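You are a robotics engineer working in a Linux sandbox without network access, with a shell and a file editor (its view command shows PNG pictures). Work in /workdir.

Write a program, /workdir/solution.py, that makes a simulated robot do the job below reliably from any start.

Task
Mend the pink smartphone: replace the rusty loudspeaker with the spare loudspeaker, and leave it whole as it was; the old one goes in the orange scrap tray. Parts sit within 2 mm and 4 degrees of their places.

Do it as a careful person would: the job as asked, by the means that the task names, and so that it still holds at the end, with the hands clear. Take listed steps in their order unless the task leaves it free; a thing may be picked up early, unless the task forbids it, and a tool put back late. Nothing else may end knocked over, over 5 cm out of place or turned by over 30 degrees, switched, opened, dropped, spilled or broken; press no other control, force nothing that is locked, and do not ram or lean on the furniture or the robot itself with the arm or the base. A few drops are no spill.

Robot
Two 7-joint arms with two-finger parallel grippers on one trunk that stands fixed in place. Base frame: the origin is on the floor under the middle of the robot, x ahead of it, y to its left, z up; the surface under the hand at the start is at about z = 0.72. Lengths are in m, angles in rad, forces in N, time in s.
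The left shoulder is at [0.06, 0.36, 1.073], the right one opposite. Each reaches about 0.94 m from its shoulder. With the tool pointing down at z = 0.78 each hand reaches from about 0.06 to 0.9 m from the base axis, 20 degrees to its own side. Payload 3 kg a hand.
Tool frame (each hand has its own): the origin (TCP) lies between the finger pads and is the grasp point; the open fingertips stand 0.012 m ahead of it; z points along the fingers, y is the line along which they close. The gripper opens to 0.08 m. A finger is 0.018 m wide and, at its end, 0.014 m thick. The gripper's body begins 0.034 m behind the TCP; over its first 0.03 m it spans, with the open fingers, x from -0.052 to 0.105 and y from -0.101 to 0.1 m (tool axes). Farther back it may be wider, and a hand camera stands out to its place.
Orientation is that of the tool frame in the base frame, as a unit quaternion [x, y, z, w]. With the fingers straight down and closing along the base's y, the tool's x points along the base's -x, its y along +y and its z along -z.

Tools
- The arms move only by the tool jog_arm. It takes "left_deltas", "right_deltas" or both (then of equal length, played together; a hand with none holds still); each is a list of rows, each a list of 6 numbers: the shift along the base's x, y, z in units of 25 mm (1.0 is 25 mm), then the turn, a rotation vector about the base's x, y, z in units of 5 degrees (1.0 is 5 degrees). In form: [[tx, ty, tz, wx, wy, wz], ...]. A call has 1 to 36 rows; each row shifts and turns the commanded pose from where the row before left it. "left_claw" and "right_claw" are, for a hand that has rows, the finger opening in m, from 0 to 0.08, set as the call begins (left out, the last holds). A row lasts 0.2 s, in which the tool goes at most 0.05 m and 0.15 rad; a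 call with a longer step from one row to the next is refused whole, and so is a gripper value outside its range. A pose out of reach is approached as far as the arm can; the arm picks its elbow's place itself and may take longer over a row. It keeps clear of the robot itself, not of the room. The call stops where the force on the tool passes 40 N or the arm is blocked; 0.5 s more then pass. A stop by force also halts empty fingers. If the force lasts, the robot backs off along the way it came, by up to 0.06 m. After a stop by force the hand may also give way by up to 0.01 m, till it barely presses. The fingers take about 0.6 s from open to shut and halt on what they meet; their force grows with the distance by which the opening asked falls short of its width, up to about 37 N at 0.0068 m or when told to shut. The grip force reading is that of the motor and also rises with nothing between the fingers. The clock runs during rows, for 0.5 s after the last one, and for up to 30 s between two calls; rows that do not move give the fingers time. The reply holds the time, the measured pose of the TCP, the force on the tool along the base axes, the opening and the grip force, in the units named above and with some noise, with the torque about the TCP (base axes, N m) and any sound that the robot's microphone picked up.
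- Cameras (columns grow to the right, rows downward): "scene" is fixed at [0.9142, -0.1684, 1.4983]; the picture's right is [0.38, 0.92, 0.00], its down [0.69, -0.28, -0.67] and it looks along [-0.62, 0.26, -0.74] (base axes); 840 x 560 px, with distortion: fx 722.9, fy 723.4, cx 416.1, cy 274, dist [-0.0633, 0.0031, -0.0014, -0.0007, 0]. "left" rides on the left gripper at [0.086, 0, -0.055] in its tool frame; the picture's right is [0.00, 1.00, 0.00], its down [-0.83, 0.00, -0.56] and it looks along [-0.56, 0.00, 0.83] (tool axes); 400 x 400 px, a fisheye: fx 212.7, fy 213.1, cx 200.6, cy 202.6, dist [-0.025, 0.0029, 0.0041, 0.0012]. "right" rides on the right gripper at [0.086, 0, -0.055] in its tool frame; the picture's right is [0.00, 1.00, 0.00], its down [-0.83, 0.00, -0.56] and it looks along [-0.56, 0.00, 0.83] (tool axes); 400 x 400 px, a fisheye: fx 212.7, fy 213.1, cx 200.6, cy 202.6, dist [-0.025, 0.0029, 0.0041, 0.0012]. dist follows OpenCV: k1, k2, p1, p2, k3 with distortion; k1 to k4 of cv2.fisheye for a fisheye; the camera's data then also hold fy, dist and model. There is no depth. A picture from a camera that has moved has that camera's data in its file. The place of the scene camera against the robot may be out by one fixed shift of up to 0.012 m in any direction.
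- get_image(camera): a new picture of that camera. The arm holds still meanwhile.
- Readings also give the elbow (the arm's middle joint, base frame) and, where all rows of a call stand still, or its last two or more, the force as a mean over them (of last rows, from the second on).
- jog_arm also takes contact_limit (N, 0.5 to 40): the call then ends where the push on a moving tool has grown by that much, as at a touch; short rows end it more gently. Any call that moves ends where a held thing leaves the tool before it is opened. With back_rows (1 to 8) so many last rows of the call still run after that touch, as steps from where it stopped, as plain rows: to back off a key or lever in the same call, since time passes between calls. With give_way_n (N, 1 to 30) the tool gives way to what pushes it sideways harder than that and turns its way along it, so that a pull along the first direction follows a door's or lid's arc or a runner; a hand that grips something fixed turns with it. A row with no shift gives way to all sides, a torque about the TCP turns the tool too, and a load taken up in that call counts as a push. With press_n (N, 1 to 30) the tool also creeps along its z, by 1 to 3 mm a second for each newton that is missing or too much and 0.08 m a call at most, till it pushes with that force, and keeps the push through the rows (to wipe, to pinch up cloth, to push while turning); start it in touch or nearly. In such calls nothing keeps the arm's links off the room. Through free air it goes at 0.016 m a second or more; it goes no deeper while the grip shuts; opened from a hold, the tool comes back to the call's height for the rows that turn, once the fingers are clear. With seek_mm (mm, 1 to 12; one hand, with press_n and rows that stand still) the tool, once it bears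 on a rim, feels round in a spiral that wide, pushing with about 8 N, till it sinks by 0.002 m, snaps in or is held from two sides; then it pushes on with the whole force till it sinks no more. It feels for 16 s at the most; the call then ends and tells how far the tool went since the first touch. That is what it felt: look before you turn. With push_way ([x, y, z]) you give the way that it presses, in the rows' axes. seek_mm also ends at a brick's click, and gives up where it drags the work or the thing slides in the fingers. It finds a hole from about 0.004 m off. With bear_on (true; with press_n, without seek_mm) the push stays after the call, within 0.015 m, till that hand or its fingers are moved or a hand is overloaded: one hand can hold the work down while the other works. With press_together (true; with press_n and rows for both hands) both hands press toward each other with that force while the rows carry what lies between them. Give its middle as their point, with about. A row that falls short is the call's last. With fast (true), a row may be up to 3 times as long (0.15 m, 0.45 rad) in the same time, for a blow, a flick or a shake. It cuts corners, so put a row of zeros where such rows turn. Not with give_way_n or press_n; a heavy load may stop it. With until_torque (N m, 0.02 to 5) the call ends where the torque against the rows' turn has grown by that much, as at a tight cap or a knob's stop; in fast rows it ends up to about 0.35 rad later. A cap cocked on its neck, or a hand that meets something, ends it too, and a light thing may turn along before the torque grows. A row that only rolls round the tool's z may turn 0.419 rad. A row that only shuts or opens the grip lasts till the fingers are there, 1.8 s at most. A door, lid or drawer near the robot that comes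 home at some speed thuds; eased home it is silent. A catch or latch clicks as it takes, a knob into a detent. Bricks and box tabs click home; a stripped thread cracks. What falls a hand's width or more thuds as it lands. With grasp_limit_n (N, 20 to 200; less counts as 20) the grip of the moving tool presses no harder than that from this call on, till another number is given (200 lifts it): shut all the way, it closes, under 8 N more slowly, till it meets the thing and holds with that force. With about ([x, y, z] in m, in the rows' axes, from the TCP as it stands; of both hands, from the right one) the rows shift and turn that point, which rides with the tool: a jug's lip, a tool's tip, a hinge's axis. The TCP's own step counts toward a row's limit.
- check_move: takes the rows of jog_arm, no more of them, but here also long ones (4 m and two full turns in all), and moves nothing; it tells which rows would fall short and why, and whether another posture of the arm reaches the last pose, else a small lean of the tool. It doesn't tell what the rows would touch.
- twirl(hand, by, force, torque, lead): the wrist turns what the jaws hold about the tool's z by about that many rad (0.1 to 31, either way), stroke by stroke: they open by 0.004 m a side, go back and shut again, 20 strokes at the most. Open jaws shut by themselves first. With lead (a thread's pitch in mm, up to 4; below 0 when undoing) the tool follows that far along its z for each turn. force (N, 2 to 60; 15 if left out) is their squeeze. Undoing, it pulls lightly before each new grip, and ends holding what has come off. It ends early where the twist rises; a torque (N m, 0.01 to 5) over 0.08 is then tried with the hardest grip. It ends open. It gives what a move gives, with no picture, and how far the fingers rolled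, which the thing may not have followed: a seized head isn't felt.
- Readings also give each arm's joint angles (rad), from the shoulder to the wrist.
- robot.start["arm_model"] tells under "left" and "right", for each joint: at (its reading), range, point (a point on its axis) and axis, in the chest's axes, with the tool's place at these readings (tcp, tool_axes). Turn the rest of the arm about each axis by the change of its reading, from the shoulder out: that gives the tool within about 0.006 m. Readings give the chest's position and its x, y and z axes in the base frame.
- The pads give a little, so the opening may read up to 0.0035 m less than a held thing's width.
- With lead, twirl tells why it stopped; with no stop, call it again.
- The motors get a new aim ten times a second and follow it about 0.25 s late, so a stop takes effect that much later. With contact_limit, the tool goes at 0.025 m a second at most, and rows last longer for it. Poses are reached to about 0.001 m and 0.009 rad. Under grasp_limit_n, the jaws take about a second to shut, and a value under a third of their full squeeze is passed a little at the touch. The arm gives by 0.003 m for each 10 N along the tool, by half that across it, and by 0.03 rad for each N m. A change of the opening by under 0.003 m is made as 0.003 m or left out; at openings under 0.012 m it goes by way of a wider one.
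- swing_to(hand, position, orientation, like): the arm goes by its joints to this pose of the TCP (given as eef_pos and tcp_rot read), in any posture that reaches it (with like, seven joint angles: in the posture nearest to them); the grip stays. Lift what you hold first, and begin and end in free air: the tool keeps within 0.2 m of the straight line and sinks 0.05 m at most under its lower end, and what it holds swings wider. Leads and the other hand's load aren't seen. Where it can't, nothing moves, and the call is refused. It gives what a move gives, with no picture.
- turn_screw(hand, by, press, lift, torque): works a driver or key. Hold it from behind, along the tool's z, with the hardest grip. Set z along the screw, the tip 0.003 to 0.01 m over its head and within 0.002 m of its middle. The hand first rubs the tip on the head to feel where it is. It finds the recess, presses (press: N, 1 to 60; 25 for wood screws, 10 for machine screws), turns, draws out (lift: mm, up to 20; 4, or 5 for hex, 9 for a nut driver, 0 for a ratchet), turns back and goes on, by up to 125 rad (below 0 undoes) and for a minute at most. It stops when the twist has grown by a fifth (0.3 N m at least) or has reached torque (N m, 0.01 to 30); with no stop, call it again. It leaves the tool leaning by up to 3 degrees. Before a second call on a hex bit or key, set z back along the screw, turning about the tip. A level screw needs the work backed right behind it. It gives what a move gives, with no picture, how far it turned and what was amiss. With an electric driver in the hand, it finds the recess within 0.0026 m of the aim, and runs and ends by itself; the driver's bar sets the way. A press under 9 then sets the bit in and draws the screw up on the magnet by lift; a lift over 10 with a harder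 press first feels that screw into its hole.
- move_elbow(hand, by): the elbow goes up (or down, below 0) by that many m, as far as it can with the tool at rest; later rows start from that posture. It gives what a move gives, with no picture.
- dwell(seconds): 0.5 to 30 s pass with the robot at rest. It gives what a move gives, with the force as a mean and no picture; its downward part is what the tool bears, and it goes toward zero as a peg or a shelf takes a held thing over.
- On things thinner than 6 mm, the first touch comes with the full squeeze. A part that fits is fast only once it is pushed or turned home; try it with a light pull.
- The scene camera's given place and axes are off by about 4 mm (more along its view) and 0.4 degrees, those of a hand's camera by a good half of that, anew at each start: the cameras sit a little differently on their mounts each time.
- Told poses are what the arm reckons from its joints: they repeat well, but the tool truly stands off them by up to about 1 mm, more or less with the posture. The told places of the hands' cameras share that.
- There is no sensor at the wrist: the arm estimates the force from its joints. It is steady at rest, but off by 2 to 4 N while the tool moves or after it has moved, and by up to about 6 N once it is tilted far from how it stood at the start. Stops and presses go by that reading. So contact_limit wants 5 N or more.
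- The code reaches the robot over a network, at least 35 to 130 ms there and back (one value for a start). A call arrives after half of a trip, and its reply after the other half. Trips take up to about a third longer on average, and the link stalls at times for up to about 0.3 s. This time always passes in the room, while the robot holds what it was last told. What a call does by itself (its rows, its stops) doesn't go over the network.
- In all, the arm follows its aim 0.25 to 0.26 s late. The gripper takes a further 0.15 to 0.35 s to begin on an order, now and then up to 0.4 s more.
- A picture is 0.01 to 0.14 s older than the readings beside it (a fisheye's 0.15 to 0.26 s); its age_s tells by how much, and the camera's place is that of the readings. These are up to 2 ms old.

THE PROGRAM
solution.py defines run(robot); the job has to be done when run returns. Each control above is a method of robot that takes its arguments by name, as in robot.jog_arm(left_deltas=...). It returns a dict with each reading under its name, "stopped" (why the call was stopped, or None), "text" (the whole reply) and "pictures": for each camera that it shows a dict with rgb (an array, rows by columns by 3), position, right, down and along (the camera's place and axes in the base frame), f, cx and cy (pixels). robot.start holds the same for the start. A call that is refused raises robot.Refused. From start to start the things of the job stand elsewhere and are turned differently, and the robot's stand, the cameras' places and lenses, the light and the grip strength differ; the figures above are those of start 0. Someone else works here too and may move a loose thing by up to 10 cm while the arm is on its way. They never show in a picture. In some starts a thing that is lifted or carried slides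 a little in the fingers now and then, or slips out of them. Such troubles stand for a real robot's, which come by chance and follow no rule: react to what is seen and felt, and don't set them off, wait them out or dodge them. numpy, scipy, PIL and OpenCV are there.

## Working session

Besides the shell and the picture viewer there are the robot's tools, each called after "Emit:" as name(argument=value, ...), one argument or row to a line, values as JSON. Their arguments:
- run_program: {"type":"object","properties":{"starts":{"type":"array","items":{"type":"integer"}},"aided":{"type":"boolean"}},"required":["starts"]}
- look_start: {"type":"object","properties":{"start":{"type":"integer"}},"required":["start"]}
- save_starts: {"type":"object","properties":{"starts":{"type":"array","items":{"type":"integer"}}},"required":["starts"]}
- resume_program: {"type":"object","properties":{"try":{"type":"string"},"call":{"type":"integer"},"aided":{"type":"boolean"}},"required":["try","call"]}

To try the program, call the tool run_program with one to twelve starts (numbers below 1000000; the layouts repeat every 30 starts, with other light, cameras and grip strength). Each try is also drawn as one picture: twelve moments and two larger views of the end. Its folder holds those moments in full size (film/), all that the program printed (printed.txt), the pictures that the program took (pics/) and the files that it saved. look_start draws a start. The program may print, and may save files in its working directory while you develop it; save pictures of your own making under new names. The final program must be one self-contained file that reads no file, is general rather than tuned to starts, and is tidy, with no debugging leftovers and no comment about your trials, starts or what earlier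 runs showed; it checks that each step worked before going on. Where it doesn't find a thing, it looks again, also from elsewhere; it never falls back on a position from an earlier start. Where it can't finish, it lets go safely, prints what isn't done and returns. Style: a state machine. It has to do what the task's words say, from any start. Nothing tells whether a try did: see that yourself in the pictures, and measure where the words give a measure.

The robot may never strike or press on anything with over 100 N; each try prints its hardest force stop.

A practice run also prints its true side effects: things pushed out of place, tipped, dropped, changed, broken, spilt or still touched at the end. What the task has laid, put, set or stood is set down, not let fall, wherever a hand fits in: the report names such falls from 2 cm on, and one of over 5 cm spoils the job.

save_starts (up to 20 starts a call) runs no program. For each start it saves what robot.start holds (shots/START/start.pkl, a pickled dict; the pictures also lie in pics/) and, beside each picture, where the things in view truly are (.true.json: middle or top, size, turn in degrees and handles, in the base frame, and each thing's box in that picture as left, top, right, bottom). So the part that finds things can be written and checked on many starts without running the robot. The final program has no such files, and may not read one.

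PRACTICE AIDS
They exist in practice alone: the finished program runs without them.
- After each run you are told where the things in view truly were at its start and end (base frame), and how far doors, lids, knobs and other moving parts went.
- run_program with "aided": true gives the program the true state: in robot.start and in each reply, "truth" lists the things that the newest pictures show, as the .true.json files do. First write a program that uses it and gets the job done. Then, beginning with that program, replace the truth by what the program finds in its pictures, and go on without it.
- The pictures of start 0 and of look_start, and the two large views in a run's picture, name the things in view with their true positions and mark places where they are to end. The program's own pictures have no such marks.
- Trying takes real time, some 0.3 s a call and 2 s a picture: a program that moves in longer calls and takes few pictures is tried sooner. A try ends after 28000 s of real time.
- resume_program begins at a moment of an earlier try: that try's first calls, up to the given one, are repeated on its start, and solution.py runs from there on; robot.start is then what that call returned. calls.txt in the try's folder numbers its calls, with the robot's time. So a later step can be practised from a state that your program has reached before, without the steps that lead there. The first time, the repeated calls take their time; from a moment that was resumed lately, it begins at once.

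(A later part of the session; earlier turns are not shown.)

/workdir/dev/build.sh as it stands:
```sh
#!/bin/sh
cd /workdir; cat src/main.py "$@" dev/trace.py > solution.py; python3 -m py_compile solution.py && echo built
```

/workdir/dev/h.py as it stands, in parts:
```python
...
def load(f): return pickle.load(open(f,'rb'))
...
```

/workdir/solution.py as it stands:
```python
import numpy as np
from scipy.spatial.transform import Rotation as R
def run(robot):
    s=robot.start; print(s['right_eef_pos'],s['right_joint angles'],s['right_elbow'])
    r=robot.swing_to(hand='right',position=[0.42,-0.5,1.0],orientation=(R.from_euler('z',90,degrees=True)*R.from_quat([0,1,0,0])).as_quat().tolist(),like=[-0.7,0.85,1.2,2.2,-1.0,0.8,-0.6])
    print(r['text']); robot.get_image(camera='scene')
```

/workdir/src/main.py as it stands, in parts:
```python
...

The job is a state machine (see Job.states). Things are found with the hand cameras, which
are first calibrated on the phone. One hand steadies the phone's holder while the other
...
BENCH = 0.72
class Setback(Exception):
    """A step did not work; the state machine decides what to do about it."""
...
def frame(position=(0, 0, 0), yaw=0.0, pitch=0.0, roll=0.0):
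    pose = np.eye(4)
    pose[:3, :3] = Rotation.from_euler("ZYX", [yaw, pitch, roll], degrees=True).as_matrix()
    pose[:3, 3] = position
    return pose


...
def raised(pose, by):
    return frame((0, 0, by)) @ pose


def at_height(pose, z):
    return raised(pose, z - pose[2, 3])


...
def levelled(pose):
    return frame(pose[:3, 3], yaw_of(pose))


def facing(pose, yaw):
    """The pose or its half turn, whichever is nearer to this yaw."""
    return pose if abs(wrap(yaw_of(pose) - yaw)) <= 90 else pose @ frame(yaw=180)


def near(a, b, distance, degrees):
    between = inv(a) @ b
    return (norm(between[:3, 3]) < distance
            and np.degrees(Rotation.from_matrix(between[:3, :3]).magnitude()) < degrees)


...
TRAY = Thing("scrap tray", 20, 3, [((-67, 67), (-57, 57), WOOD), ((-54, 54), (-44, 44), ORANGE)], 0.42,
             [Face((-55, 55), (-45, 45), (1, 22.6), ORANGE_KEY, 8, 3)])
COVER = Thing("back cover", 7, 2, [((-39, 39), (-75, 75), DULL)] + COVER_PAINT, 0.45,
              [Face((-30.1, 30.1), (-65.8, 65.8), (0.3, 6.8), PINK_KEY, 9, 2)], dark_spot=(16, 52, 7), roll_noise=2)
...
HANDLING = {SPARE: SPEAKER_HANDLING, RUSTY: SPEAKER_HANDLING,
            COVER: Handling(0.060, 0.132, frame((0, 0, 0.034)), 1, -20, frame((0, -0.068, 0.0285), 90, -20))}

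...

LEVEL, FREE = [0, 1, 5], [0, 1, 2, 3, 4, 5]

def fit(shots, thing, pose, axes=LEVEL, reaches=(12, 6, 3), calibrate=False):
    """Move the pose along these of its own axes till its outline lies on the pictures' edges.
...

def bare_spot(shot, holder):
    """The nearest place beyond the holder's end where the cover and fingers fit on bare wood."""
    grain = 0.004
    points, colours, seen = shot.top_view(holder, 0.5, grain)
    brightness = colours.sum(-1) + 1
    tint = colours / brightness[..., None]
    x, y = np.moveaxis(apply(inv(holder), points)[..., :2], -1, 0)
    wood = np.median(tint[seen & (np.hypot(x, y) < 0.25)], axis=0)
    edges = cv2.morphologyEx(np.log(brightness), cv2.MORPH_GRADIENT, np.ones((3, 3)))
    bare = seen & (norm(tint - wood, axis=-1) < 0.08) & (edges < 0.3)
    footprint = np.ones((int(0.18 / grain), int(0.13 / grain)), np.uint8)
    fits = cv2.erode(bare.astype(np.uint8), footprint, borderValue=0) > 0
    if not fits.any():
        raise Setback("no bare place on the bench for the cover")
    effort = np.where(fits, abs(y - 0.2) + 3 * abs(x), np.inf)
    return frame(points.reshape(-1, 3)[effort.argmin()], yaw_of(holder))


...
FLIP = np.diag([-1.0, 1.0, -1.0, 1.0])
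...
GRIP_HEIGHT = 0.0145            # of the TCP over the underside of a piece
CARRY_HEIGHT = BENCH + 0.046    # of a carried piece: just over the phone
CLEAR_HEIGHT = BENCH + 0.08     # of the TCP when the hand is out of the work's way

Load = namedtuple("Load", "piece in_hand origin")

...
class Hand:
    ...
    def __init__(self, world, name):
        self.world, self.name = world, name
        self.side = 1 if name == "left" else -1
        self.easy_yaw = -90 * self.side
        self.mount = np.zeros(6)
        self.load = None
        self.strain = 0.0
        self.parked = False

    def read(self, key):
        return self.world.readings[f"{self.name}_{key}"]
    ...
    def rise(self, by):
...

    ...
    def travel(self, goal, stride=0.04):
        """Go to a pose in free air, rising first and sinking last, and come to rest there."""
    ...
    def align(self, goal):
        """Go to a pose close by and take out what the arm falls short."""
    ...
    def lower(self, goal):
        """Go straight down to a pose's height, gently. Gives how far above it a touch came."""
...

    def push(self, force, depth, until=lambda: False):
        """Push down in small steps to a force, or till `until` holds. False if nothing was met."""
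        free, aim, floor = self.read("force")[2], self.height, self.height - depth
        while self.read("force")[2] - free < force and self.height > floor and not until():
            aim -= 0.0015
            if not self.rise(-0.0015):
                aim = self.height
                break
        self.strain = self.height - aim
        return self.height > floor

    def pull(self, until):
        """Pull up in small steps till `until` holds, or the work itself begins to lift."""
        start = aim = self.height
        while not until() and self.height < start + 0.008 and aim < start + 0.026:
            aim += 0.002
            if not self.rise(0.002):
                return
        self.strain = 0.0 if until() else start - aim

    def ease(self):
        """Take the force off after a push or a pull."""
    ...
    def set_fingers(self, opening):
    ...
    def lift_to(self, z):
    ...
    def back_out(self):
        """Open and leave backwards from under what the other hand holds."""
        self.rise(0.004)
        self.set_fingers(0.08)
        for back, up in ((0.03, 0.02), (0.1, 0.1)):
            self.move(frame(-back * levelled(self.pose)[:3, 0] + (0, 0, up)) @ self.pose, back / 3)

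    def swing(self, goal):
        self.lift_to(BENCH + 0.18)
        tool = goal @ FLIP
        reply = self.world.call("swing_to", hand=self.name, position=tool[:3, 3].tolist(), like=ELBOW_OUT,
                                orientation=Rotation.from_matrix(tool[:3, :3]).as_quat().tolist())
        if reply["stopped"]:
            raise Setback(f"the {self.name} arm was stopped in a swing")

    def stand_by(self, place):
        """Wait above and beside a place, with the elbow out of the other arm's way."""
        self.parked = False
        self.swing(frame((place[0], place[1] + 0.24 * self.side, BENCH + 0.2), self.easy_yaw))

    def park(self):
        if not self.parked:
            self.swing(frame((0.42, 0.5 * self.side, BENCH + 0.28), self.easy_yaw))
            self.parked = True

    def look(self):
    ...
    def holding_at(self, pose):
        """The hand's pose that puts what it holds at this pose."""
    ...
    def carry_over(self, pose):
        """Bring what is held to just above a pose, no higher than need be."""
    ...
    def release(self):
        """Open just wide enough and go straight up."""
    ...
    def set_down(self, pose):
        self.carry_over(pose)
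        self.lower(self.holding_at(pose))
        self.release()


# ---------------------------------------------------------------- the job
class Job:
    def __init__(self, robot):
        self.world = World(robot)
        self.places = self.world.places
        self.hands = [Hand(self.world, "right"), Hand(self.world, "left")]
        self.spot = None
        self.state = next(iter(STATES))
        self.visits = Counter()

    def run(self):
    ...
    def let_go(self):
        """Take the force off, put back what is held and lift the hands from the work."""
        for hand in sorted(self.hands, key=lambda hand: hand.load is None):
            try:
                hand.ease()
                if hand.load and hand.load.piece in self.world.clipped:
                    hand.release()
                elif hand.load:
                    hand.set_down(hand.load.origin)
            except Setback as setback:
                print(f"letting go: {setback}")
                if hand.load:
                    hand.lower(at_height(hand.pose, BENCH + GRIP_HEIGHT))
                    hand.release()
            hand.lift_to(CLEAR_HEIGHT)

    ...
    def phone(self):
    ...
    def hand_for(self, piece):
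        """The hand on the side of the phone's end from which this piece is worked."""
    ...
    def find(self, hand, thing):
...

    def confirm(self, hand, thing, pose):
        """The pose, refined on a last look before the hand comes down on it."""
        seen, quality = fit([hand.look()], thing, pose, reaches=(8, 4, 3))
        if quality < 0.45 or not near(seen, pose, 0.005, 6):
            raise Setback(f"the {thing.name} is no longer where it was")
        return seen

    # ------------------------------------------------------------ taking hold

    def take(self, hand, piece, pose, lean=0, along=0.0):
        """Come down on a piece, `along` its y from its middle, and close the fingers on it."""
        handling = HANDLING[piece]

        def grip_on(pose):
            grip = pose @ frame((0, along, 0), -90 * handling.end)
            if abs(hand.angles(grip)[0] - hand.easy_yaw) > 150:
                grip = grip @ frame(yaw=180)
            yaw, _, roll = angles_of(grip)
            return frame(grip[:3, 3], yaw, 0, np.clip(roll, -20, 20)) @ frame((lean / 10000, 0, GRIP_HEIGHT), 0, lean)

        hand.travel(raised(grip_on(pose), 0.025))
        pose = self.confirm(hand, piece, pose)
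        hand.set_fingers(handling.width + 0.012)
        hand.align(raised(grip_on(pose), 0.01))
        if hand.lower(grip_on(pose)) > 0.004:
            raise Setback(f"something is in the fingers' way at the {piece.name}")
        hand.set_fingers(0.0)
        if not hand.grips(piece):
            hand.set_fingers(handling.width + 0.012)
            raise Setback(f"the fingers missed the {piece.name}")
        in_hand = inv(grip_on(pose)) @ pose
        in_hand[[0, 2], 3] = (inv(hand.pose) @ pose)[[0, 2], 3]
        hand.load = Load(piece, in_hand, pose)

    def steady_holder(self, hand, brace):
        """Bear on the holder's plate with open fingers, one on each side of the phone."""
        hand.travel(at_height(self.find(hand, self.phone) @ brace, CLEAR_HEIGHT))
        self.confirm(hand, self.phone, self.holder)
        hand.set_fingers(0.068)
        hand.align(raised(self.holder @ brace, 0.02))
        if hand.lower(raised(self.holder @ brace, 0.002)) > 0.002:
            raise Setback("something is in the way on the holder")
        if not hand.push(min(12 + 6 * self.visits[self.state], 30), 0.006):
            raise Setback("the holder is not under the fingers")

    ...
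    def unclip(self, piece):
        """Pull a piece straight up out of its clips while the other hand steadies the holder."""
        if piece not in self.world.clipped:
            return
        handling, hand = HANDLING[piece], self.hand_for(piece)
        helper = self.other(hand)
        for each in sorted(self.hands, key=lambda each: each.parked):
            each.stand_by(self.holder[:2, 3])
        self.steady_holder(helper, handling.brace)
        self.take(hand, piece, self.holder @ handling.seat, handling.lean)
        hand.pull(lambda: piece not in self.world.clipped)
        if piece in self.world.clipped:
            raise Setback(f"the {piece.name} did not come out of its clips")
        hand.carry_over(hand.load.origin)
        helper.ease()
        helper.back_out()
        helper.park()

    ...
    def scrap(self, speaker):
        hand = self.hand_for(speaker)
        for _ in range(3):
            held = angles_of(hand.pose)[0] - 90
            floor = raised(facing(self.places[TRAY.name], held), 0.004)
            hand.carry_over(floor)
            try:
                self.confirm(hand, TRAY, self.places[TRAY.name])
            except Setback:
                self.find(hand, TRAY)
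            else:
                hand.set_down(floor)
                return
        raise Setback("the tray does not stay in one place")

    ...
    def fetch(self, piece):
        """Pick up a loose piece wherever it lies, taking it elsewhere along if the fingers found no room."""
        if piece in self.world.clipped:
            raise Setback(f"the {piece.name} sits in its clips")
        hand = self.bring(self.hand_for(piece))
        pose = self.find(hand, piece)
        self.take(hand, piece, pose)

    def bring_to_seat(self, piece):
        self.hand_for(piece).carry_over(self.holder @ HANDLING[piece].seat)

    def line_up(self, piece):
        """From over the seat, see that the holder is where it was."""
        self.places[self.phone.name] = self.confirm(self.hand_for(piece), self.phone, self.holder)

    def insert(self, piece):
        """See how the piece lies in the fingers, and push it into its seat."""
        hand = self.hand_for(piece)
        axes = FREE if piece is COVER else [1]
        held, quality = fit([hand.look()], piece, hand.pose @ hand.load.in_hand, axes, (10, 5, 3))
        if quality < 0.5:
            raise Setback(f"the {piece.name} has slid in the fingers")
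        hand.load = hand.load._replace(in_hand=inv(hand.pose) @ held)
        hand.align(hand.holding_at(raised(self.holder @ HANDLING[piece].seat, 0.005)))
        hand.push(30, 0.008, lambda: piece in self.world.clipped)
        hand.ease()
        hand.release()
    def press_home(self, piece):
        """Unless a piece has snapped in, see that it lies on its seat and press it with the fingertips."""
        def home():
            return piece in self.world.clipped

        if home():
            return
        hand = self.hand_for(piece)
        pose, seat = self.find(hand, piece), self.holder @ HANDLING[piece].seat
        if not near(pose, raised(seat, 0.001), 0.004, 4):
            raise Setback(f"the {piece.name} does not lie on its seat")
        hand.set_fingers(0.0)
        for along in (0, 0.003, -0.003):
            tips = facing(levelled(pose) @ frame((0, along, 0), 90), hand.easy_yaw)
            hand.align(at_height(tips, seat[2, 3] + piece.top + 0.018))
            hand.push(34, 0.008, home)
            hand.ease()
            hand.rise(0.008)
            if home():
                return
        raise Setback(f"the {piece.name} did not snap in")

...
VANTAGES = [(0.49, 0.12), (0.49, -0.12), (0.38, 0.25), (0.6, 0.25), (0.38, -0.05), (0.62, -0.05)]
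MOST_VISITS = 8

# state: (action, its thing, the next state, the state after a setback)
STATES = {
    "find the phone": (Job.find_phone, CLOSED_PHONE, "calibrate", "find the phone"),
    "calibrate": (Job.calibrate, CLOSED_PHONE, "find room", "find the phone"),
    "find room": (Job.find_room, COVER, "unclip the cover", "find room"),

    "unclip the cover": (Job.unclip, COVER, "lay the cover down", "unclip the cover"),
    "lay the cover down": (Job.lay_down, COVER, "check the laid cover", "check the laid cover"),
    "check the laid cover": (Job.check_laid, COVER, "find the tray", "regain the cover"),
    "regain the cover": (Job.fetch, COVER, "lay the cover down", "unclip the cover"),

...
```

```bash
cd /workdir && cp src/main.py dev/main_v1.py && python3 - <<'E'
p='src/main.py'; s=open(p).read()
def rep(a,b):
    global s
    assert s.count(a)==1,(s.count(a),a); s=s.replace(a,b)
rep("(see Job.states)","(see STATES)")
rep("frame((0, -0.068, 0.0285), 90, -20)","frame((0, -0.070, 0.0285), 90, -20)")
rep("LEVEL, FREE = [0, 1, 5], [0, 1, 2, 3, 4, 5]","LEVEL, UNTILTED, FREE = [0, 1, 5], [0, 1, 2, 5], [0, 1, 2, 3, 4, 5]")
rep("""CLEAR_HEIGHT = BENCH + 0.08     # of the TCP when the hand is out of the work's way
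""","""CLEAR_HEIGHT = BENCH + 0.08     # of the TCP when the hand is out of the work's way
SWING_HEIGHT = BENCH + 0.26     # of the TCP in a swing, which may dip and tilt the hand
""")
rep("""        self.parked = False

    def read""","""        self.bracing = self.parked = False

    def read""")
rep('''    def push(self, force, depth, until=lambda: False):
        """Push down in small steps to a force, or till `until` holds. False if nothing was met."""
        free, aim, floor = self.read("force")[2], self.height, self.height - depth
        while self.read("force")[2] - free < force and self.height > floor and not until():
            aim -= 0.0015
            if not self.rise(-0.0015):
                aim = self.height
                break
        self.strain = self.height - aim
        return self.height > floor
''','''    def push(self, force, depth, until=lambda: False, beyond=0.0):
        """Push down in small steps to a force and then a way `beyond`, or till `until` holds.

        False if nothing was met within the depth.
        """
        free, aim, floor = self.read("force")[2], self.height, self.height - depth
        while self.height > floor and not until():
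            step = 0.0015
            if self.read("force")[2] - free >= force:
                step, beyond, force = beyond, 0.0, -np.inf
            if not step:
                break
            aim -= step
            if not self.rise(-step):
                aim = self.height
                break
        self.strain = self.height - aim
        return self.height > floor
''')
rep('''        """Open and leave backwards from under what the other hand holds."""
        self.rise(0.004)
''','''        """Stop bracing, open, and leave backwards from under what the other hand holds."""
        self.bracing = False
        self.ease()
        self.rise(0.004)
''')
rep('''    def swing(self, goal):
        self.lift_to(BENCH + 0.18)
        tool = goal @ FLIP
        reply''','''    def stand_by(self, place):
        """Wait above and beside a place, with the elbow out of the other arm's way."""
        self.parked = False
        self.lift_to(SWING_HEIGHT)
        tool = frame((place[0], place[1] + 0.24 * self.side, SWING_HEIGHT), self.easy_yaw) @ FLIP
        reply''')
rep('''    def stand_by(self, place):
        """Wait above and beside a place, with the elbow out of the other arm's way."""
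        self.parked = False
        self.swing(frame((place[0], place[1] + 0.24 * self.side, BENCH + 0.2), self.easy_yaw))

''','')
rep("self.swing(frame((0.42, 0.5 * self.side, BENCH + 0.28), self.easy_yaw))","self.travel(frame((0.45, 0.5 * self.side, SWING_HEIGHT), self.easy_yaw))")
rep('''        self.carry_over(pose)
        self.lower(self.holding_at(pose))
        self.release()
''','''        self.carry_over(pose)
        if self.lower(self.holding_at(pose)) > 0.009:
            raise Setback(f"something is in the way under the {self.load.piece.name}")
        self.release()
''')
rep('''        self.visits = Counter()
''','''        self.visits, self.failed_grips = Counter(), Counter()
''')
rep('''        for hand in sorted(self.hands, key=lambda hand: hand.load is None):
            try:
                hand.ease()
                if hand.load and''','''        for hand in sorted(self.hands, key=lambda hand: hand.bracing):
            try:
                hand.ease()
                if hand.bracing:
                    hand.back_out()
                elif hand.load and''')
rep('''    def confirm(self, hand, thing, pose):
        """The pose, refined on a last look before the hand comes down on it."""
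        seen, quality = fit([hand.look()], thing, pose, reaches=(8, 4, 3))
        if quality < 0.45 or not near(seen, pose, 0.005, 6):
            raise Setback(f"the {thing.name} is no longer where it was")
        return seen

''','')
rep('''def bare_spot(shot, holder):''','''def confirm(shot, thing, pose):
    """The pose, refined on a last look before the hand comes down on it."""
    seen, quality = fit([shot], thing, pose, reaches=(8, 4, 3))
    if quality < 0.45 or not near(seen, pose, 0.005, 6):
        raise Setback(f"the {thing.name} is no longer where it was")
    return seen


def bare_spot(shot, holder):''')
rep('''    def take(self, hand, piece, pose, lean=0, along=0.0):
        """Come down on a piece, `along` its y from its middle, and close the fingers on it."""
        handling = HANDLING[piece]
''','''    def take(self, hand, piece, pose, lean=0, along=0.0):
        """Come down on a piece, `along` its y from its middle, and close the fingers on it."""
        handling = HANDLING[piece]
''')
rep("frame((lean / 10000, 0, GRIP_HEIGHT), 0, lean)","frame((0, 0, GRIP_HEIGHT), 0, lean)")
rep("pose = self.confirm(hand, piece, pose)\n","pose = confirm(hand.look(), piece, pose)\n        self.failed_grips[piece] += 1\n")
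rep("        hand.load = Load(piece, in_hand, pose)\n","        hand.load = Load(piece, in_hand, pose)\n        self.failed_grips[piece] = 0\n")
rep("""        self.confirm(hand, self.phone, self.holder)
        hand.set_fingers(0.068)
        hand.align(raised(self.holder @ brace, 0.02))
""","""        confirm(hand.look(), self.phone, self.holder)
        hand.set_fingers(0.068)
        hand.align(raised(self.holder @ brace, 0.02))
        hand.bracing = True
""")
rep("""        helper.ease()
        helper.back_out()""","        helper.back_out()")
rep("self.confirm(hand, TRAY, self.places[TRAY.name])","confirm(hand.look(), TRAY, self.places[TRAY.name])")
rep('''        pose = self.find(hand, piece)
        self.take(hand, piece, pose)

    def bring_to_seat(self, piece):
        self.hand_for(piece).carry_over(self.holder @ HANDLING[piece].seat)

    def line_up(self, piece):
        """From over the seat, see that the holder is where it was."""
        self.places[self.phone.name] = self.confirm(self.hand_for(piece), self.phone, self.holder)

    def insert(self, piece):
        """See how the piece lies in the fingers, and push it into its seat."""
        hand = self.hand_for(piece)
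        axes = FREE if piece is COVER else [1]
        held, quality = fit([hand.look()], piece, hand.pose @ hand.load.in_hand, axes, (10, 5, 3))
        if quality < 0.5:
            raise Setback(f"the {piece.name} has slid in the fingers")
        hand.load = hand.load._replace(in_hand=inv(hand.pose) @ held)
        hand.align(hand.holding_at(raised(self.holder @ HANDLING[piece].seat, 0.005)))
        hand.push(30, 0.008, lambda: piece in self.world.clipped)
''','''        share = GRIP_PLACES[self.failed_grips[piece] % len(GRIP_PLACES)]
        self.take(hand, piece, self.find(hand, piece), along=share * HANDLING[piece].length)

    def bring_to_seat(self, piece):
        self.hand_for(piece).carry_over(self.holder @ HANDLING[piece].seat)

    def line_up(self, piece):
        """From over the seat, see where the holder is and how the piece lies in the fingers."""
        hand = self.hand_for(piece)
        shot = hand.look()
        self.places[self.phone.name] = confirm(shot, self.phone, self.holder)
        held, quality = fit([shot], piece, hand.pose @ hand.load.in_hand, UNTILTED, (10, 5, 3))
        if quality < 0.55:
            raise Setback(f"the {piece.name} lies askew in the fingers")
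        hand.load = hand.load._replace(in_hand=inv(hand.pose) @ held)

    def insert(self, piece):
        hand = self.hand_for(piece)
        hand.align(hand.holding_at(raised(self.holder @ HANDLING[piece].seat, 0.005)))
        hand.push(30, 0.009, lambda: piece in self.world.clipped)
''')
rep('''        if not near(pose, raised(seat, 0.001), 0.004, 4):
            raise Setback(f"the {piece.name} does not lie on its seat")
        hand.set_fingers(0.0)
        for along in (0, 0.003, -0.003):
            tips = facing(levelled(pose) @ frame((0, along, 0), 90), hand.easy_yaw)
            hand.align(at_height(tips, seat[2, 3] + piece.top + 0.018))
            hand.push(34, 0.008, home)
''','''        leeway = 0.002 + 0.0003 * self.visits[self.state]
        if not (near(pose, seat, 0.005, 5) and norm((pose - seat)[:2, 3]) < leeway):
            raise Setback(f"the {piece.name} does not lie on its seat")
        for beyond in (0.0015, 0.003, 0.0039):
            hand.set_fingers(0.0)
            tips = facing(levelled(pose) @ frame(yaw=90), hand.easy_yaw)
            hand.align(at_height(tips, seat[2, 3] + piece.top + 0.018))
            hand.push(29, 0.009, home, beyond)
''')
rep('''MOST_VISITS = 8
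''','''GRIP_PLACES = [0.0, 0.2, -0.2, 0.35, -0.35]
MOST_VISITS = 8
''')
rep('''(Job.check_laid, COVER, "find the tray", "regain the cover"),
''','''(Job.check_laid, COVER, "find the tray", "find other room"),
    "find other room": (Job.find_room, COVER, "regain the cover", "find other room"),
''')
open(p,'w').write(s)
E
dev/build.sh
```

```text
built
```

```bash
cd /workdir && python3 - <<'E'
p='src/main.py'; s=open(p).read()
def rep(a,b):
    global s
    assert s.count(a)==1,(s.count(a),a); s=s.replace(a,b)
i=s.index("    def push(self"); j=s.index("    def pull(self")
s=s[:i]+'''    def bear_down(self, by):
        """Aim lower; what the hand does not follow adds to its strain. False if it was stopped."""
        aim = self.height - self.strain - by
        free = self.rise(-by)
        self.strain = self.height - aim if free else 0.0
        return free

    def push(self, force, depth, until=lambda: False):
        """Push down in small steps to a force, or till `until` holds. False if nothing was met."""
        enough, floor = self.read("force")[2] + force, self.height - depth
        while self.read("force")[2] < enough and self.height > floor and not until():
            if not self.bear_down(0.0015):
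                break
        return self.height > floor

'''+s[j:]
rep("""            hand.push(29, 0.009, home, beyond)
""","""            hand.push(29, 0.009, home)
            if not home():
                hand.bear_down(shove)
""")
rep("for beyond in (0.0015, 0.003, 0.0039):","for shove in (0.0015, 0.003, 0.0039):")
open(p,'w').write(s)
E
dev/build.sh
```

```text
built
```

Emit:
run_program(
  starts=[5,2,9,10,12,14],
  aided=true,
)

```text
start 5: the program ran to its end; ended at 391 s after 283 calls; force stops 0; side effects: none; picture: runs/020_start5/film.png
truly, at the start (base frame, m): spare loudspeaker middle [0.446, -0.127, 0.731], turned -98.0 degrees; pink back cover middle [0.4, 0.02, 0.758], turned -90.0 degrees; orange scrap tray top [0.37, 0.2, 0.724], turned -90.0 degrees; charge key middle [0.516, -0.175, 0.742], slid to -0.0 (shut 0.0, open 0.002); battery charger middle [0.555, -0.13, 0.732], turned -90.0 degrees; battery charger plug middle [0.56, -0.358, 0.805], turned -180.0 degrees; heat dial middle [0.698, -0.125, 0.75], turned to 0.0 degrees (shut 0.0, open 270.0); loudspeaker rest middle [0.446, -0.127, 0.724], turned -98.0 degrees; battery charger cord middle [0.572, -0.286, 0.732]; repair ticket middle [0.412, -0.245, 0.748], turned -90.0 degrees; black circuit board middle [0.55, 0.235, 0.721], turned 82.0 degrees; red phone middle [0.565, 0.4, 0.724], turned 98.0 degrees; flat phone battery middle [0.63, -0.006, 0.722], turned 90.0 degrees; alcohol pump dish middle [0.7, 0.085, 0.805], slid to -0.0 (shut 0.0, open 0.004); wipes box middle [0.748, 0.245, 0.761], turned 133.0 degrees; phone hot plate middle [0.775, -0.1, 0.756], turned -90.0 degrees
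truly, at the end (base frame, m): pink back cover middle [0.4, 0.02, 0.758], turned -90.0 degrees; rusty loudspeaker middle [0.369, 0.2, 0.727], turned -89.0 degrees; orange scrap tray top [0.37, 0.2, 0.724], turned -90.0 degrees; battery charger plug middle [0.56, -0.358, 0.805], turned -180.0 degrees; teal phone middle [0.565, 0.51, 0.724], turned 86.0 degrees; red phone middle [0.565, 0.4, 0.724], turned 98.0 degrees; battery charger cord middle [0.572, -0.286, 0.732]; repair ticket middle [0.412, -0.245, 0.748], turned -90.0 degrees; steel screw dish middle [0.735, 0.445, 0.728], turned 90.0 degrees; black circuit board middle [0.55, 0.235, 0.721], turned 82.0 degrees; white back cover middle [0.735, 0.585, 0.722], turned 94.0 degrees; orange scrap tray middle [0.37, 0.2, 0.732], turned -90.0 degrees; charge key middle [0.516, -0.175, 0.742], slid to -0.0 (shut 0.0, open 0.002); wipes box middle [0.748, 0.245, 0.761], turned 133.0 degrees
truly, parts that move: charge key slides from 0 (shut) to 2 (open) mm: -0 at the start, -0 to -0 on the way, -0 at the end; heat dial turns from 0 (shut) to 270 (open) degrees: 0 at the start, 0 to 0 on the way, 0 at the end; alcohol pump dish slides from 0 (shut) to 4 (open) mm: -0 at the start, -0 to -0 on the way, -0 at the end; hot plate power key slides from 0 (shut) to 2 (open) mm: -0 at the start, -0 to -0 on the way, -0 at the end; flat phone battery lead turns from -10 (shut) to 170 (open) degrees: -0.1 at the start, -0.1 to -0.1 on the way, -0.1 at the end; new phone battery pull tab turns from -9 (shut) to 180 (open) degrees: -9 at the start, -9 to -9 on the way, -9 at the end; charger spring pin slides from 0 (shut) to 1 (open) mm: -0 at the start, -0 to -0 on the way, -0 at the end
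Done: the spare is in, the cover is on and the rusty loudspeaker lies in the tray.

start 2: the program ran to its end; ended at 403 s after 308 calls; force stops 0; side effects: none; picture: runs/020_start2/film.png
truly, at the start (base frame, m): spare loudspeaker middle [0.516, -0.254, 0.731], turned -98.0 degrees; pink back cover middle [0.5, -0.08, 0.758], turned -90.0 degrees; orange scrap tray top [0.47, 0.1, 0.724], turned -90.0 degrees; repair ticket middle [0.512, -0.345, 0.748], turned -90.0 degrees; battery charger plug middle [0.66, -0.458, 0.805], turned -180.0 degrees; loudspeaker rest middle [0.516, -0.254, 0.724], turned -98.0 degrees; charge key middle [0.616, -0.275, 0.742], slid to -0.0 (shut 0.0, open 0.002); battery charger middle [0.655, -0.23, 0.732], turned -90.0 degrees; battery charger cord middle [0.672, -0.386, 0.732]; black circuit board middle [0.65, 0.135, 0.721], turned 82.0 degrees; orange scrap tray middle [0.47, 0.1, 0.732], turned -90.0 degrees; red phone middle [0.665, 0.3, 0.724], turned 98.0 degrees; phone holder middle [0.5, -0.08, 0.74], turned -90.0 degrees; gold glass back middle [0.655, 0.0, 0.728], turned -180.0 degrees; gold phone middle [0.655, 0.0, 0.723], turned -180.0 degrees; alcohol pump dish middle [0.8, -0.015, 0.805], slid to -0.0 (shut 0.0, open 0.004)
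truly, at the end (base frame, m): pink back cover middle [0.499, -0.08, 0.758], turned -90.0 degrees; rusty loudspeaker middle [0.469, 0.1, 0.727], turned -89.0 degrees; orange scrap tray top [0.47, 0.1, 0.724], turned -90.0 degrees; battery charger plug middle [0.66, -0.458, 0.805], turned -180.0 degrees; repair ticket middle [0.512, -0.345, 0.748], turned -90.0 degrees; teal phone middle [0.665, 0.41, 0.724], turned 86.0 degrees; battery charger cord middle [0.672, -0.386, 0.732]; loudspeaker rest middle [0.516, -0.254, 0.724], turned -98.0 degrees; charge key middle [0.616, -0.275, 0.742], slid to -0.0 (shut 0.0, open 0.002); red phone middle [0.665, 0.3, 0.724], turned 98.0 degrees; battery charger middle [0.655, -0.23, 0.732], turned -90.0 degrees
truly, parts that move: charge key slides from 0 (shut) to 2 (open) mm: -0 at the start, -0 to -0 on the way, -0 at the end; alcohol pump dish slides from 0 (shut) to 4 (open) mm: -0 at the start, -0 to -0 on the way, -0 at the end; heat dial turns from 0 (shut) to 270 (open) degrees: 0 at the start, 0 to 0 on the way, 0 at the end; new phone battery pull tab turns from -9 (shut) to 180 (open) degrees: -9 at the start, -9 to -9 on the way, -9 at the end; flat phone battery lead turns from -10 (shut) to 170 (open) degrees: -0.1 at the start, -0.1 to -0.1 on the way, -0.1 at the end; hot plate power key slides from 0 (shut) to 2 (open) mm: -0 at the start, -0 to -0 on the way, -0 at the end; charger spring pin slides from 0 (shut) to 1 (open) mm: -0 at the start, -0 to -0 on the way, -0 at the end
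scrap the rusty one: the rusty loudspeaker slipped out of the fingers
check the tray: the rusty loudspeaker is not in the tray
Done: the spare is in, the cover is on and the rusty loudspeaker lies in the tray.

start 9: the program ran to its end; ended at 379 s after 278 calls; force stops 0; side effects: none; picture: runs/020_start9/film.png
truly, at the start (base frame, m): spare loudspeaker middle [0.459, -0.216, 0.731], turned -110.0 degrees; pink back cover middle [0.55, -0.03, 0.758], turned -90.0 degrees; orange scrap tray top [0.52, 0.15, 0.724], turned -90.0 degrees; black circuit board middle [0.7, 0.185, 0.721], turned 82.0 degrees; battery charger plug middle [0.71, -0.408, 0.805], turned -180.0 degrees; repair ticket middle [0.562, -0.295, 0.748], turned -90.0 degrees; gold glass back middle [0.705, 0.05, 0.728], turned -180.0 degrees; orange scrap tray middle [0.52, 0.15, 0.732], turned -90.0 degrees; gold phone middle [0.705, 0.05, 0.723], turned -180.0 degrees; alcohol pump dish middle [0.85, 0.035, 0.805], slid to -0.0 (shut 0.0, open 0.004); red phone middle [0.715, 0.35, 0.724], turned 98.0 degrees; charge key middle [0.666, -0.225, 0.742], slid to -0.0 (shut 0.0, open 0.002); wipes box middle [0.898, 0.195, 0.761], turned 133.0 degrees; alcohol dispenser middle [0.85, 0.035, 0.759], turned -90.0 degrees; loudspeaker rest middle [0.459, -0.216, 0.724], turned -110.0 degrees; black port tester middle [0.898, 0.195, 0.736], turned 136.0 degrees
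truly, at the end (base frame, m): pink back cover middle [0.55, -0.03, 0.758], turned -90.0 degrees; rusty loudspeaker middle [0.522, 0.151, 0.727], turned -90.0 degrees; orange scrap tray top [0.52, 0.15, 0.724], turned -90.0 degrees; repair ticket middle [0.562, -0.295, 0.748], turned -90.0 degrees; teal phone middle [0.715, 0.46, 0.724], turned 86.0 degrees; microfibre cloth middle [0.696, 0.623, 0.723], its own corners [[0.765, 0.556, 0.723], [0.761, 0.686, 0.725], [0.631, 0.687, 0.723], [0.635, 0.558, 0.723]], 100% lying open; loudspeaker rest middle [0.459, -0.216, 0.724], turned -110.0 degrees; red phone middle [0.715, 0.35, 0.724], turned 98.0 degrees; battery charger cord middle [0.722, -0.336, 0.732]; charge key middle [0.666, -0.225, 0.742], slid to -0.0 (shut 0.0, open 0.002); orange scrap tray middle [0.52, 0.15, 0.732], turned -90.0 degrees
truly, parts that move: alcohol pump dish slides from 0 (shut) to 4 (open) mm: -0 at the start, -0 to -0 on the way, -0 at the end; charge key slides from 0 (shut) to 2 (open) mm: -0 at the start, -0 to -0 on the way, -0 at the end; hot plate power key slides from 0 (shut) to 2 (open) mm: -0 at the start, -0 to -0 on the way, -0 at the end; heat dial turns from 0 (shut) to 270 (open) degrees: 0 at the start, 0 to 0 on the way, 0 at the end; flat phone battery lead turns from -10 (shut) to 170 (open) degrees: -0.1 at the start, -0.1 to -0.1 on the way, -0.1 at the end; charger spring pin slides from 0 (shut) to 1 (open) mm: -0 at the start, -0 to -0 on the way, -0 at the end
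Done: the spare is in, the cover is on and the rusty loudspeaker lies in the tray.

start 10: the program ran to its end; ended at 378 s after 271 calls; force stops 0; side effects: none; picture: runs/020_start10/film.png
truly, at the start (base frame, m): spare loudspeaker middle [0.601, -0.23, 0.731], turned -113.0 degrees; pink back cover middle [0.55, -0.08, 0.758], turned -90.0 degrees; orange scrap tray top [0.52, 0.1, 0.724], turned -90.0 degrees; orange scrap tray middle [0.52, 0.1, 0.732], turned -90.0 degrees; phone holder middle [0.55, -0.08, 0.74], turned -90.0 degrees; black circuit board middle [0.7, 0.135, 0.721], turned 82.0 degrees; repair ticket middle [0.562, -0.345, 0.748], turned -90.0 degrees; gold glass back middle [0.705, 0.0, 0.728], turned -180.0 degrees; gold phone middle [0.705, 0.0, 0.723], turned -180.0 degrees; loudspeaker rest middle [0.601, -0.23, 0.724], turned -113.0 degrees; battery charger plug middle [0.71, -0.458, 0.805], turned -180.0 degrees; charge key middle [0.666, -0.275, 0.742], slid to -0.0 (shut 0.0, open 0.002); alcohol pump dish middle [0.85, -0.015, 0.805], slid to -0.0 (shut 0.0, open 0.004); red phone middle [0.715, 0.3, 0.724], turned 98.0 degrees; battery charger middle [0.705, -0.23, 0.732], turned -90.0 degrees; battery charger cord middle [0.722, -0.386, 0.732]
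truly, at the end (base frame, m): pink back cover middle [0.549, -0.08, 0.758], turned -90.0 degrees; rusty loudspeaker middle [0.52, 0.1, 0.727], turned -90.0 degrees; orange scrap tray top [0.52, 0.1, 0.724], turned -90.0 degrees; repair ticket middle [0.562, -0.345, 0.748], turned -90.0 degrees; battery charger plug middle [0.71, -0.458, 0.805], turned -180.0 degrees; microfibre cloth middle [0.696, 0.573, 0.723], its own corners [[0.765, 0.506, 0.723], [0.761, 0.636, 0.725], [0.631, 0.637, 0.723], [0.635, 0.508, 0.723]], 100% lying open; teal phone middle [0.715, 0.41, 0.724], turned 86.0 degrees; battery charger cord middle [0.722, -0.386, 0.732]; charge key middle [0.666, -0.275, 0.742], slid to -0.0 (shut 0.0, open 0.002); loudspeaker rest middle [0.601, -0.23, 0.724], turned -113.0 degrees; red phone middle [0.715, 0.3, 0.724], turned 98.0 degrees; battery charger middle [0.705, -0.23, 0.732], turned -90.0 degrees
truly, parts that move: charge key slides from 0 (shut) to 2 (open) mm: -0 at the start, -0 to -0 on the way, -0 at the end; alcohol pump dish slides from 0 (shut) to 4 (open) mm: -0 at the start, -0 to -0 on the way, -0 at the end; heat dial turns from 0 (shut) to 270 (open) degrees: 0 at the start, 0 to 0 on the way, 0 at the end; flat phone battery lead turns from -10 (shut) to 170 (open) degrees: -0.1 at the start, -0.1 to -0.1 on the way, -0.1 at the end; hot plate power key slides from 0 (shut) to 2 (open) mm: -0 at the start, -0 to -0 on the way, -0 at the end; charger spring pin slides from 0 (shut) to 1 (open) mm: -0 at the start, -0 to -0 on the way, -0 at the end
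Done: the spare is in, the cover is on and the rusty loudspeaker lies in the tray.

start 12: the program ran to its end; ended at 342 s after 251 calls; force stops 0; side effects: none; picture: runs/020_start12/film.png
truly, at the start (base frame, m): spare loudspeaker middle [0.467, -0.274, 0.731], turned -106.0 degrees; pink back cover middle [0.55, -0.08, 0.758], turned -90.0 degrees; orange scrap tray top [0.52, 0.1, 0.724], turned -90.0 degrees; repair ticket middle [0.562, -0.345, 0.748], turned -90.0 degrees; loudspeaker rest middle [0.467, -0.274, 0.724], turned -106.0 degrees; orange scrap tray middle [0.52, 0.1, 0.732], turned -90.0 degrees; charge key middle [0.666, -0.275, 0.742], slid to -0.0 (shut 0.0, open 0.002); battery charger plug middle [0.71, -0.458, 0.805], turned -180.0 degrees; phone holder middle [0.55, -0.08, 0.74], turned -90.0 degrees; battery charger middle [0.705, -0.23, 0.732], turned -90.0 degrees; battery charger cord middle [0.722, -0.386, 0.732]; black circuit board middle [0.7, 0.135, 0.721], turned 82.0 degrees; gold glass back middle [0.705, 0.0, 0.728], turned -180.0 degrees; gold phone middle [0.705, 0.0, 0.723], turned -180.0 degrees; heat dial middle [0.848, -0.225, 0.75], turned to 0.0 degrees (shut 0.0, open 270.0); flat phone battery middle [0.78, -0.106, 0.722], turned 90.0 degrees
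truly, at the end (base frame, m): pink back cover middle [0.55, -0.08, 0.758], turned -90.0 degrees; rusty loudspeaker middle [0.52, 0.101, 0.727], turned -89.0 degrees; orange scrap tray top [0.52, 0.1, 0.724], turned -90.0 degrees; repair ticket middle [0.562, -0.345, 0.748], turned -90.0 degrees; battery charger plug middle [0.71, -0.458, 0.805], turned -180.0 degrees; loudspeaker rest middle [0.466, -0.274, 0.724], turned -106.0 degrees; microfibre cloth middle [0.696, 0.573, 0.723], its own corners [[0.764, 0.506, 0.723], [0.76, 0.636, 0.725], [0.631, 0.638, 0.723], [0.635, 0.508, 0.723]], 100% lying open; teal phone middle [0.715, 0.41, 0.724], turned 86.0 degrees; battery charger cord middle [0.722, -0.386, 0.732]; charge key middle [0.666, -0.275, 0.742], slid to -0.0 (shut 0.0, open 0.002); red phone middle [0.715, 0.3, 0.724], turned 98.0 degrees; battery charger middle [0.705, -0.23, 0.732], turned -90.0 degrees
truly, parts that move: charge key slides from 0 (shut) to 2 (open) mm: -0 at the start, -0 to -0 on the way, -0 at the end; heat dial turns from 0 (shut) to 270 (open) degrees: 0 at the start, 0 to 0 on the way, 0 at the end; alcohol pump dish slides from 0 (shut) to 4 (open) mm: -0 at the start, -0 to -0 on the way, -0 at the end; flat phone battery lead turns from -10 (shut) to 170 (open) degrees: -0.1 at the start, -0.1 to -0.1 on the way, -0.1 at the end; charger spring pin slides from 0 (shut) to 1 (open) mm: -0 at the start, -0 to -0 on the way, -0 at the end
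Done: the spare is in, the cover is on and the rusty loudspeaker lies in the tray.

start 14: the program ran to its end; ended at 331 s after 243 calls; force stops 0; side effects: none; picture: runs/020_start14/film.png
truly, at the start (base frame, m): spare loudspeaker middle [0.579, -0.071, 0.731], turned -107.0 degrees; pink back cover middle [0.45, -0.03, 0.758], turned -90.0 degrees; orange scrap tray top [0.42, 0.15, 0.724], turned -90.0 degrees; charge key middle [0.566, -0.225, 0.742], slid to -0.0 (shut 0.0, open 0.002); battery charger plug middle [0.61, -0.408, 0.805], turned -180.0 degrees; repair ticket middle [0.462, -0.295, 0.748], turned -90.0 degrees; black circuit board middle [0.6, 0.185, 0.721], turned 82.0 degrees; battery charger middle [0.605, -0.18, 0.732], turned -90.0 degrees; orange scrap tray middle [0.42, 0.15, 0.732], turned -90.0 degrees; battery charger cord middle [0.622, -0.336, 0.732]; gold glass back middle [0.605, 0.05, 0.728], turned -180.0 degrees; gold phone middle [0.605, 0.05, 0.723], turned -180.0 degrees; alcohol pump dish middle [0.75, 0.035, 0.805], slid to -0.0 (shut 0.0, open 0.004); loudspeaker rest middle [0.579, -0.071, 0.724], turned -107.0 degrees; red phone middle [0.615, 0.35, 0.724], turned 98.0 degrees; heat dial middle [0.748, -0.175, 0.75], turned to 0.0 degrees (shut 0.0, open 270.0)
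truly, at the end (base frame, m): pink back cover middle [0.45, -0.03, 0.758], turned -90.0 degrees; orange scrap tray top [0.42, 0.15, 0.724], turned -90.0 degrees; battery charger plug middle [0.61, -0.408, 0.805], turned -180.0 degrees; repair ticket middle [0.462, -0.295, 0.748], turned -90.0 degrees; red phone middle [0.615, 0.35, 0.724], turned 98.0 degrees; battery charger cord middle [0.622, -0.336, 0.732]; charge key middle [0.566, -0.225, 0.742], slid to -0.0 (shut 0.0, open 0.002); battery charger middle [0.605, -0.18, 0.732], turned -90.0 degrees; orange scrap tray middle [0.42, 0.15, 0.732], turned -90.0 degrees; black circuit board middle [0.6, 0.185, 0.721], turned 82.0 degrees; phone hot plate plug middle [0.84, -0.408, 0.805], turned -180.0 degrees
truly, parts that move: charge key slides from 0 (shut) to 2 (open) mm: -0 at the start, -0 to -0 on the way, -0 at the end; alcohol pump dish slides from 0 (shut) to 4 (open) mm: -0 at the start, -0 to -0 on the way, -0 at the end; heat dial turns from 0 (shut) to 270 (open) degrees: 0 at the start, 0 to 0 on the way, 0 at the end; flat phone battery lead turns from -10 (shut) to 170 (open) degrees: -0.1 at the start, -0.1 to -0.1 on the way, -0.1 at the end; new phone battery pull tab turns from -9 (shut) to 180 (open) degrees: -9 at the start, -9 to -9 on the way, -9 at the end; screen cleaner spray trigger turns from 0 (shut) to 20 (open) degrees: -0 at the start, -0 to -0 on the way, -0 at the end; charger spring pin slides from 0 (shut) to 1 (open) mm: -0 at the start, -0 to -0 on the way, -0 at the end; hot plate power key slides from 0 (shut) to 2 (open) mm: -0 at the start, -0 to -0 on the way, -0 at the end
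Done: the spare is in, the cover is on and the rusty loudspeaker lies in the tray.
```

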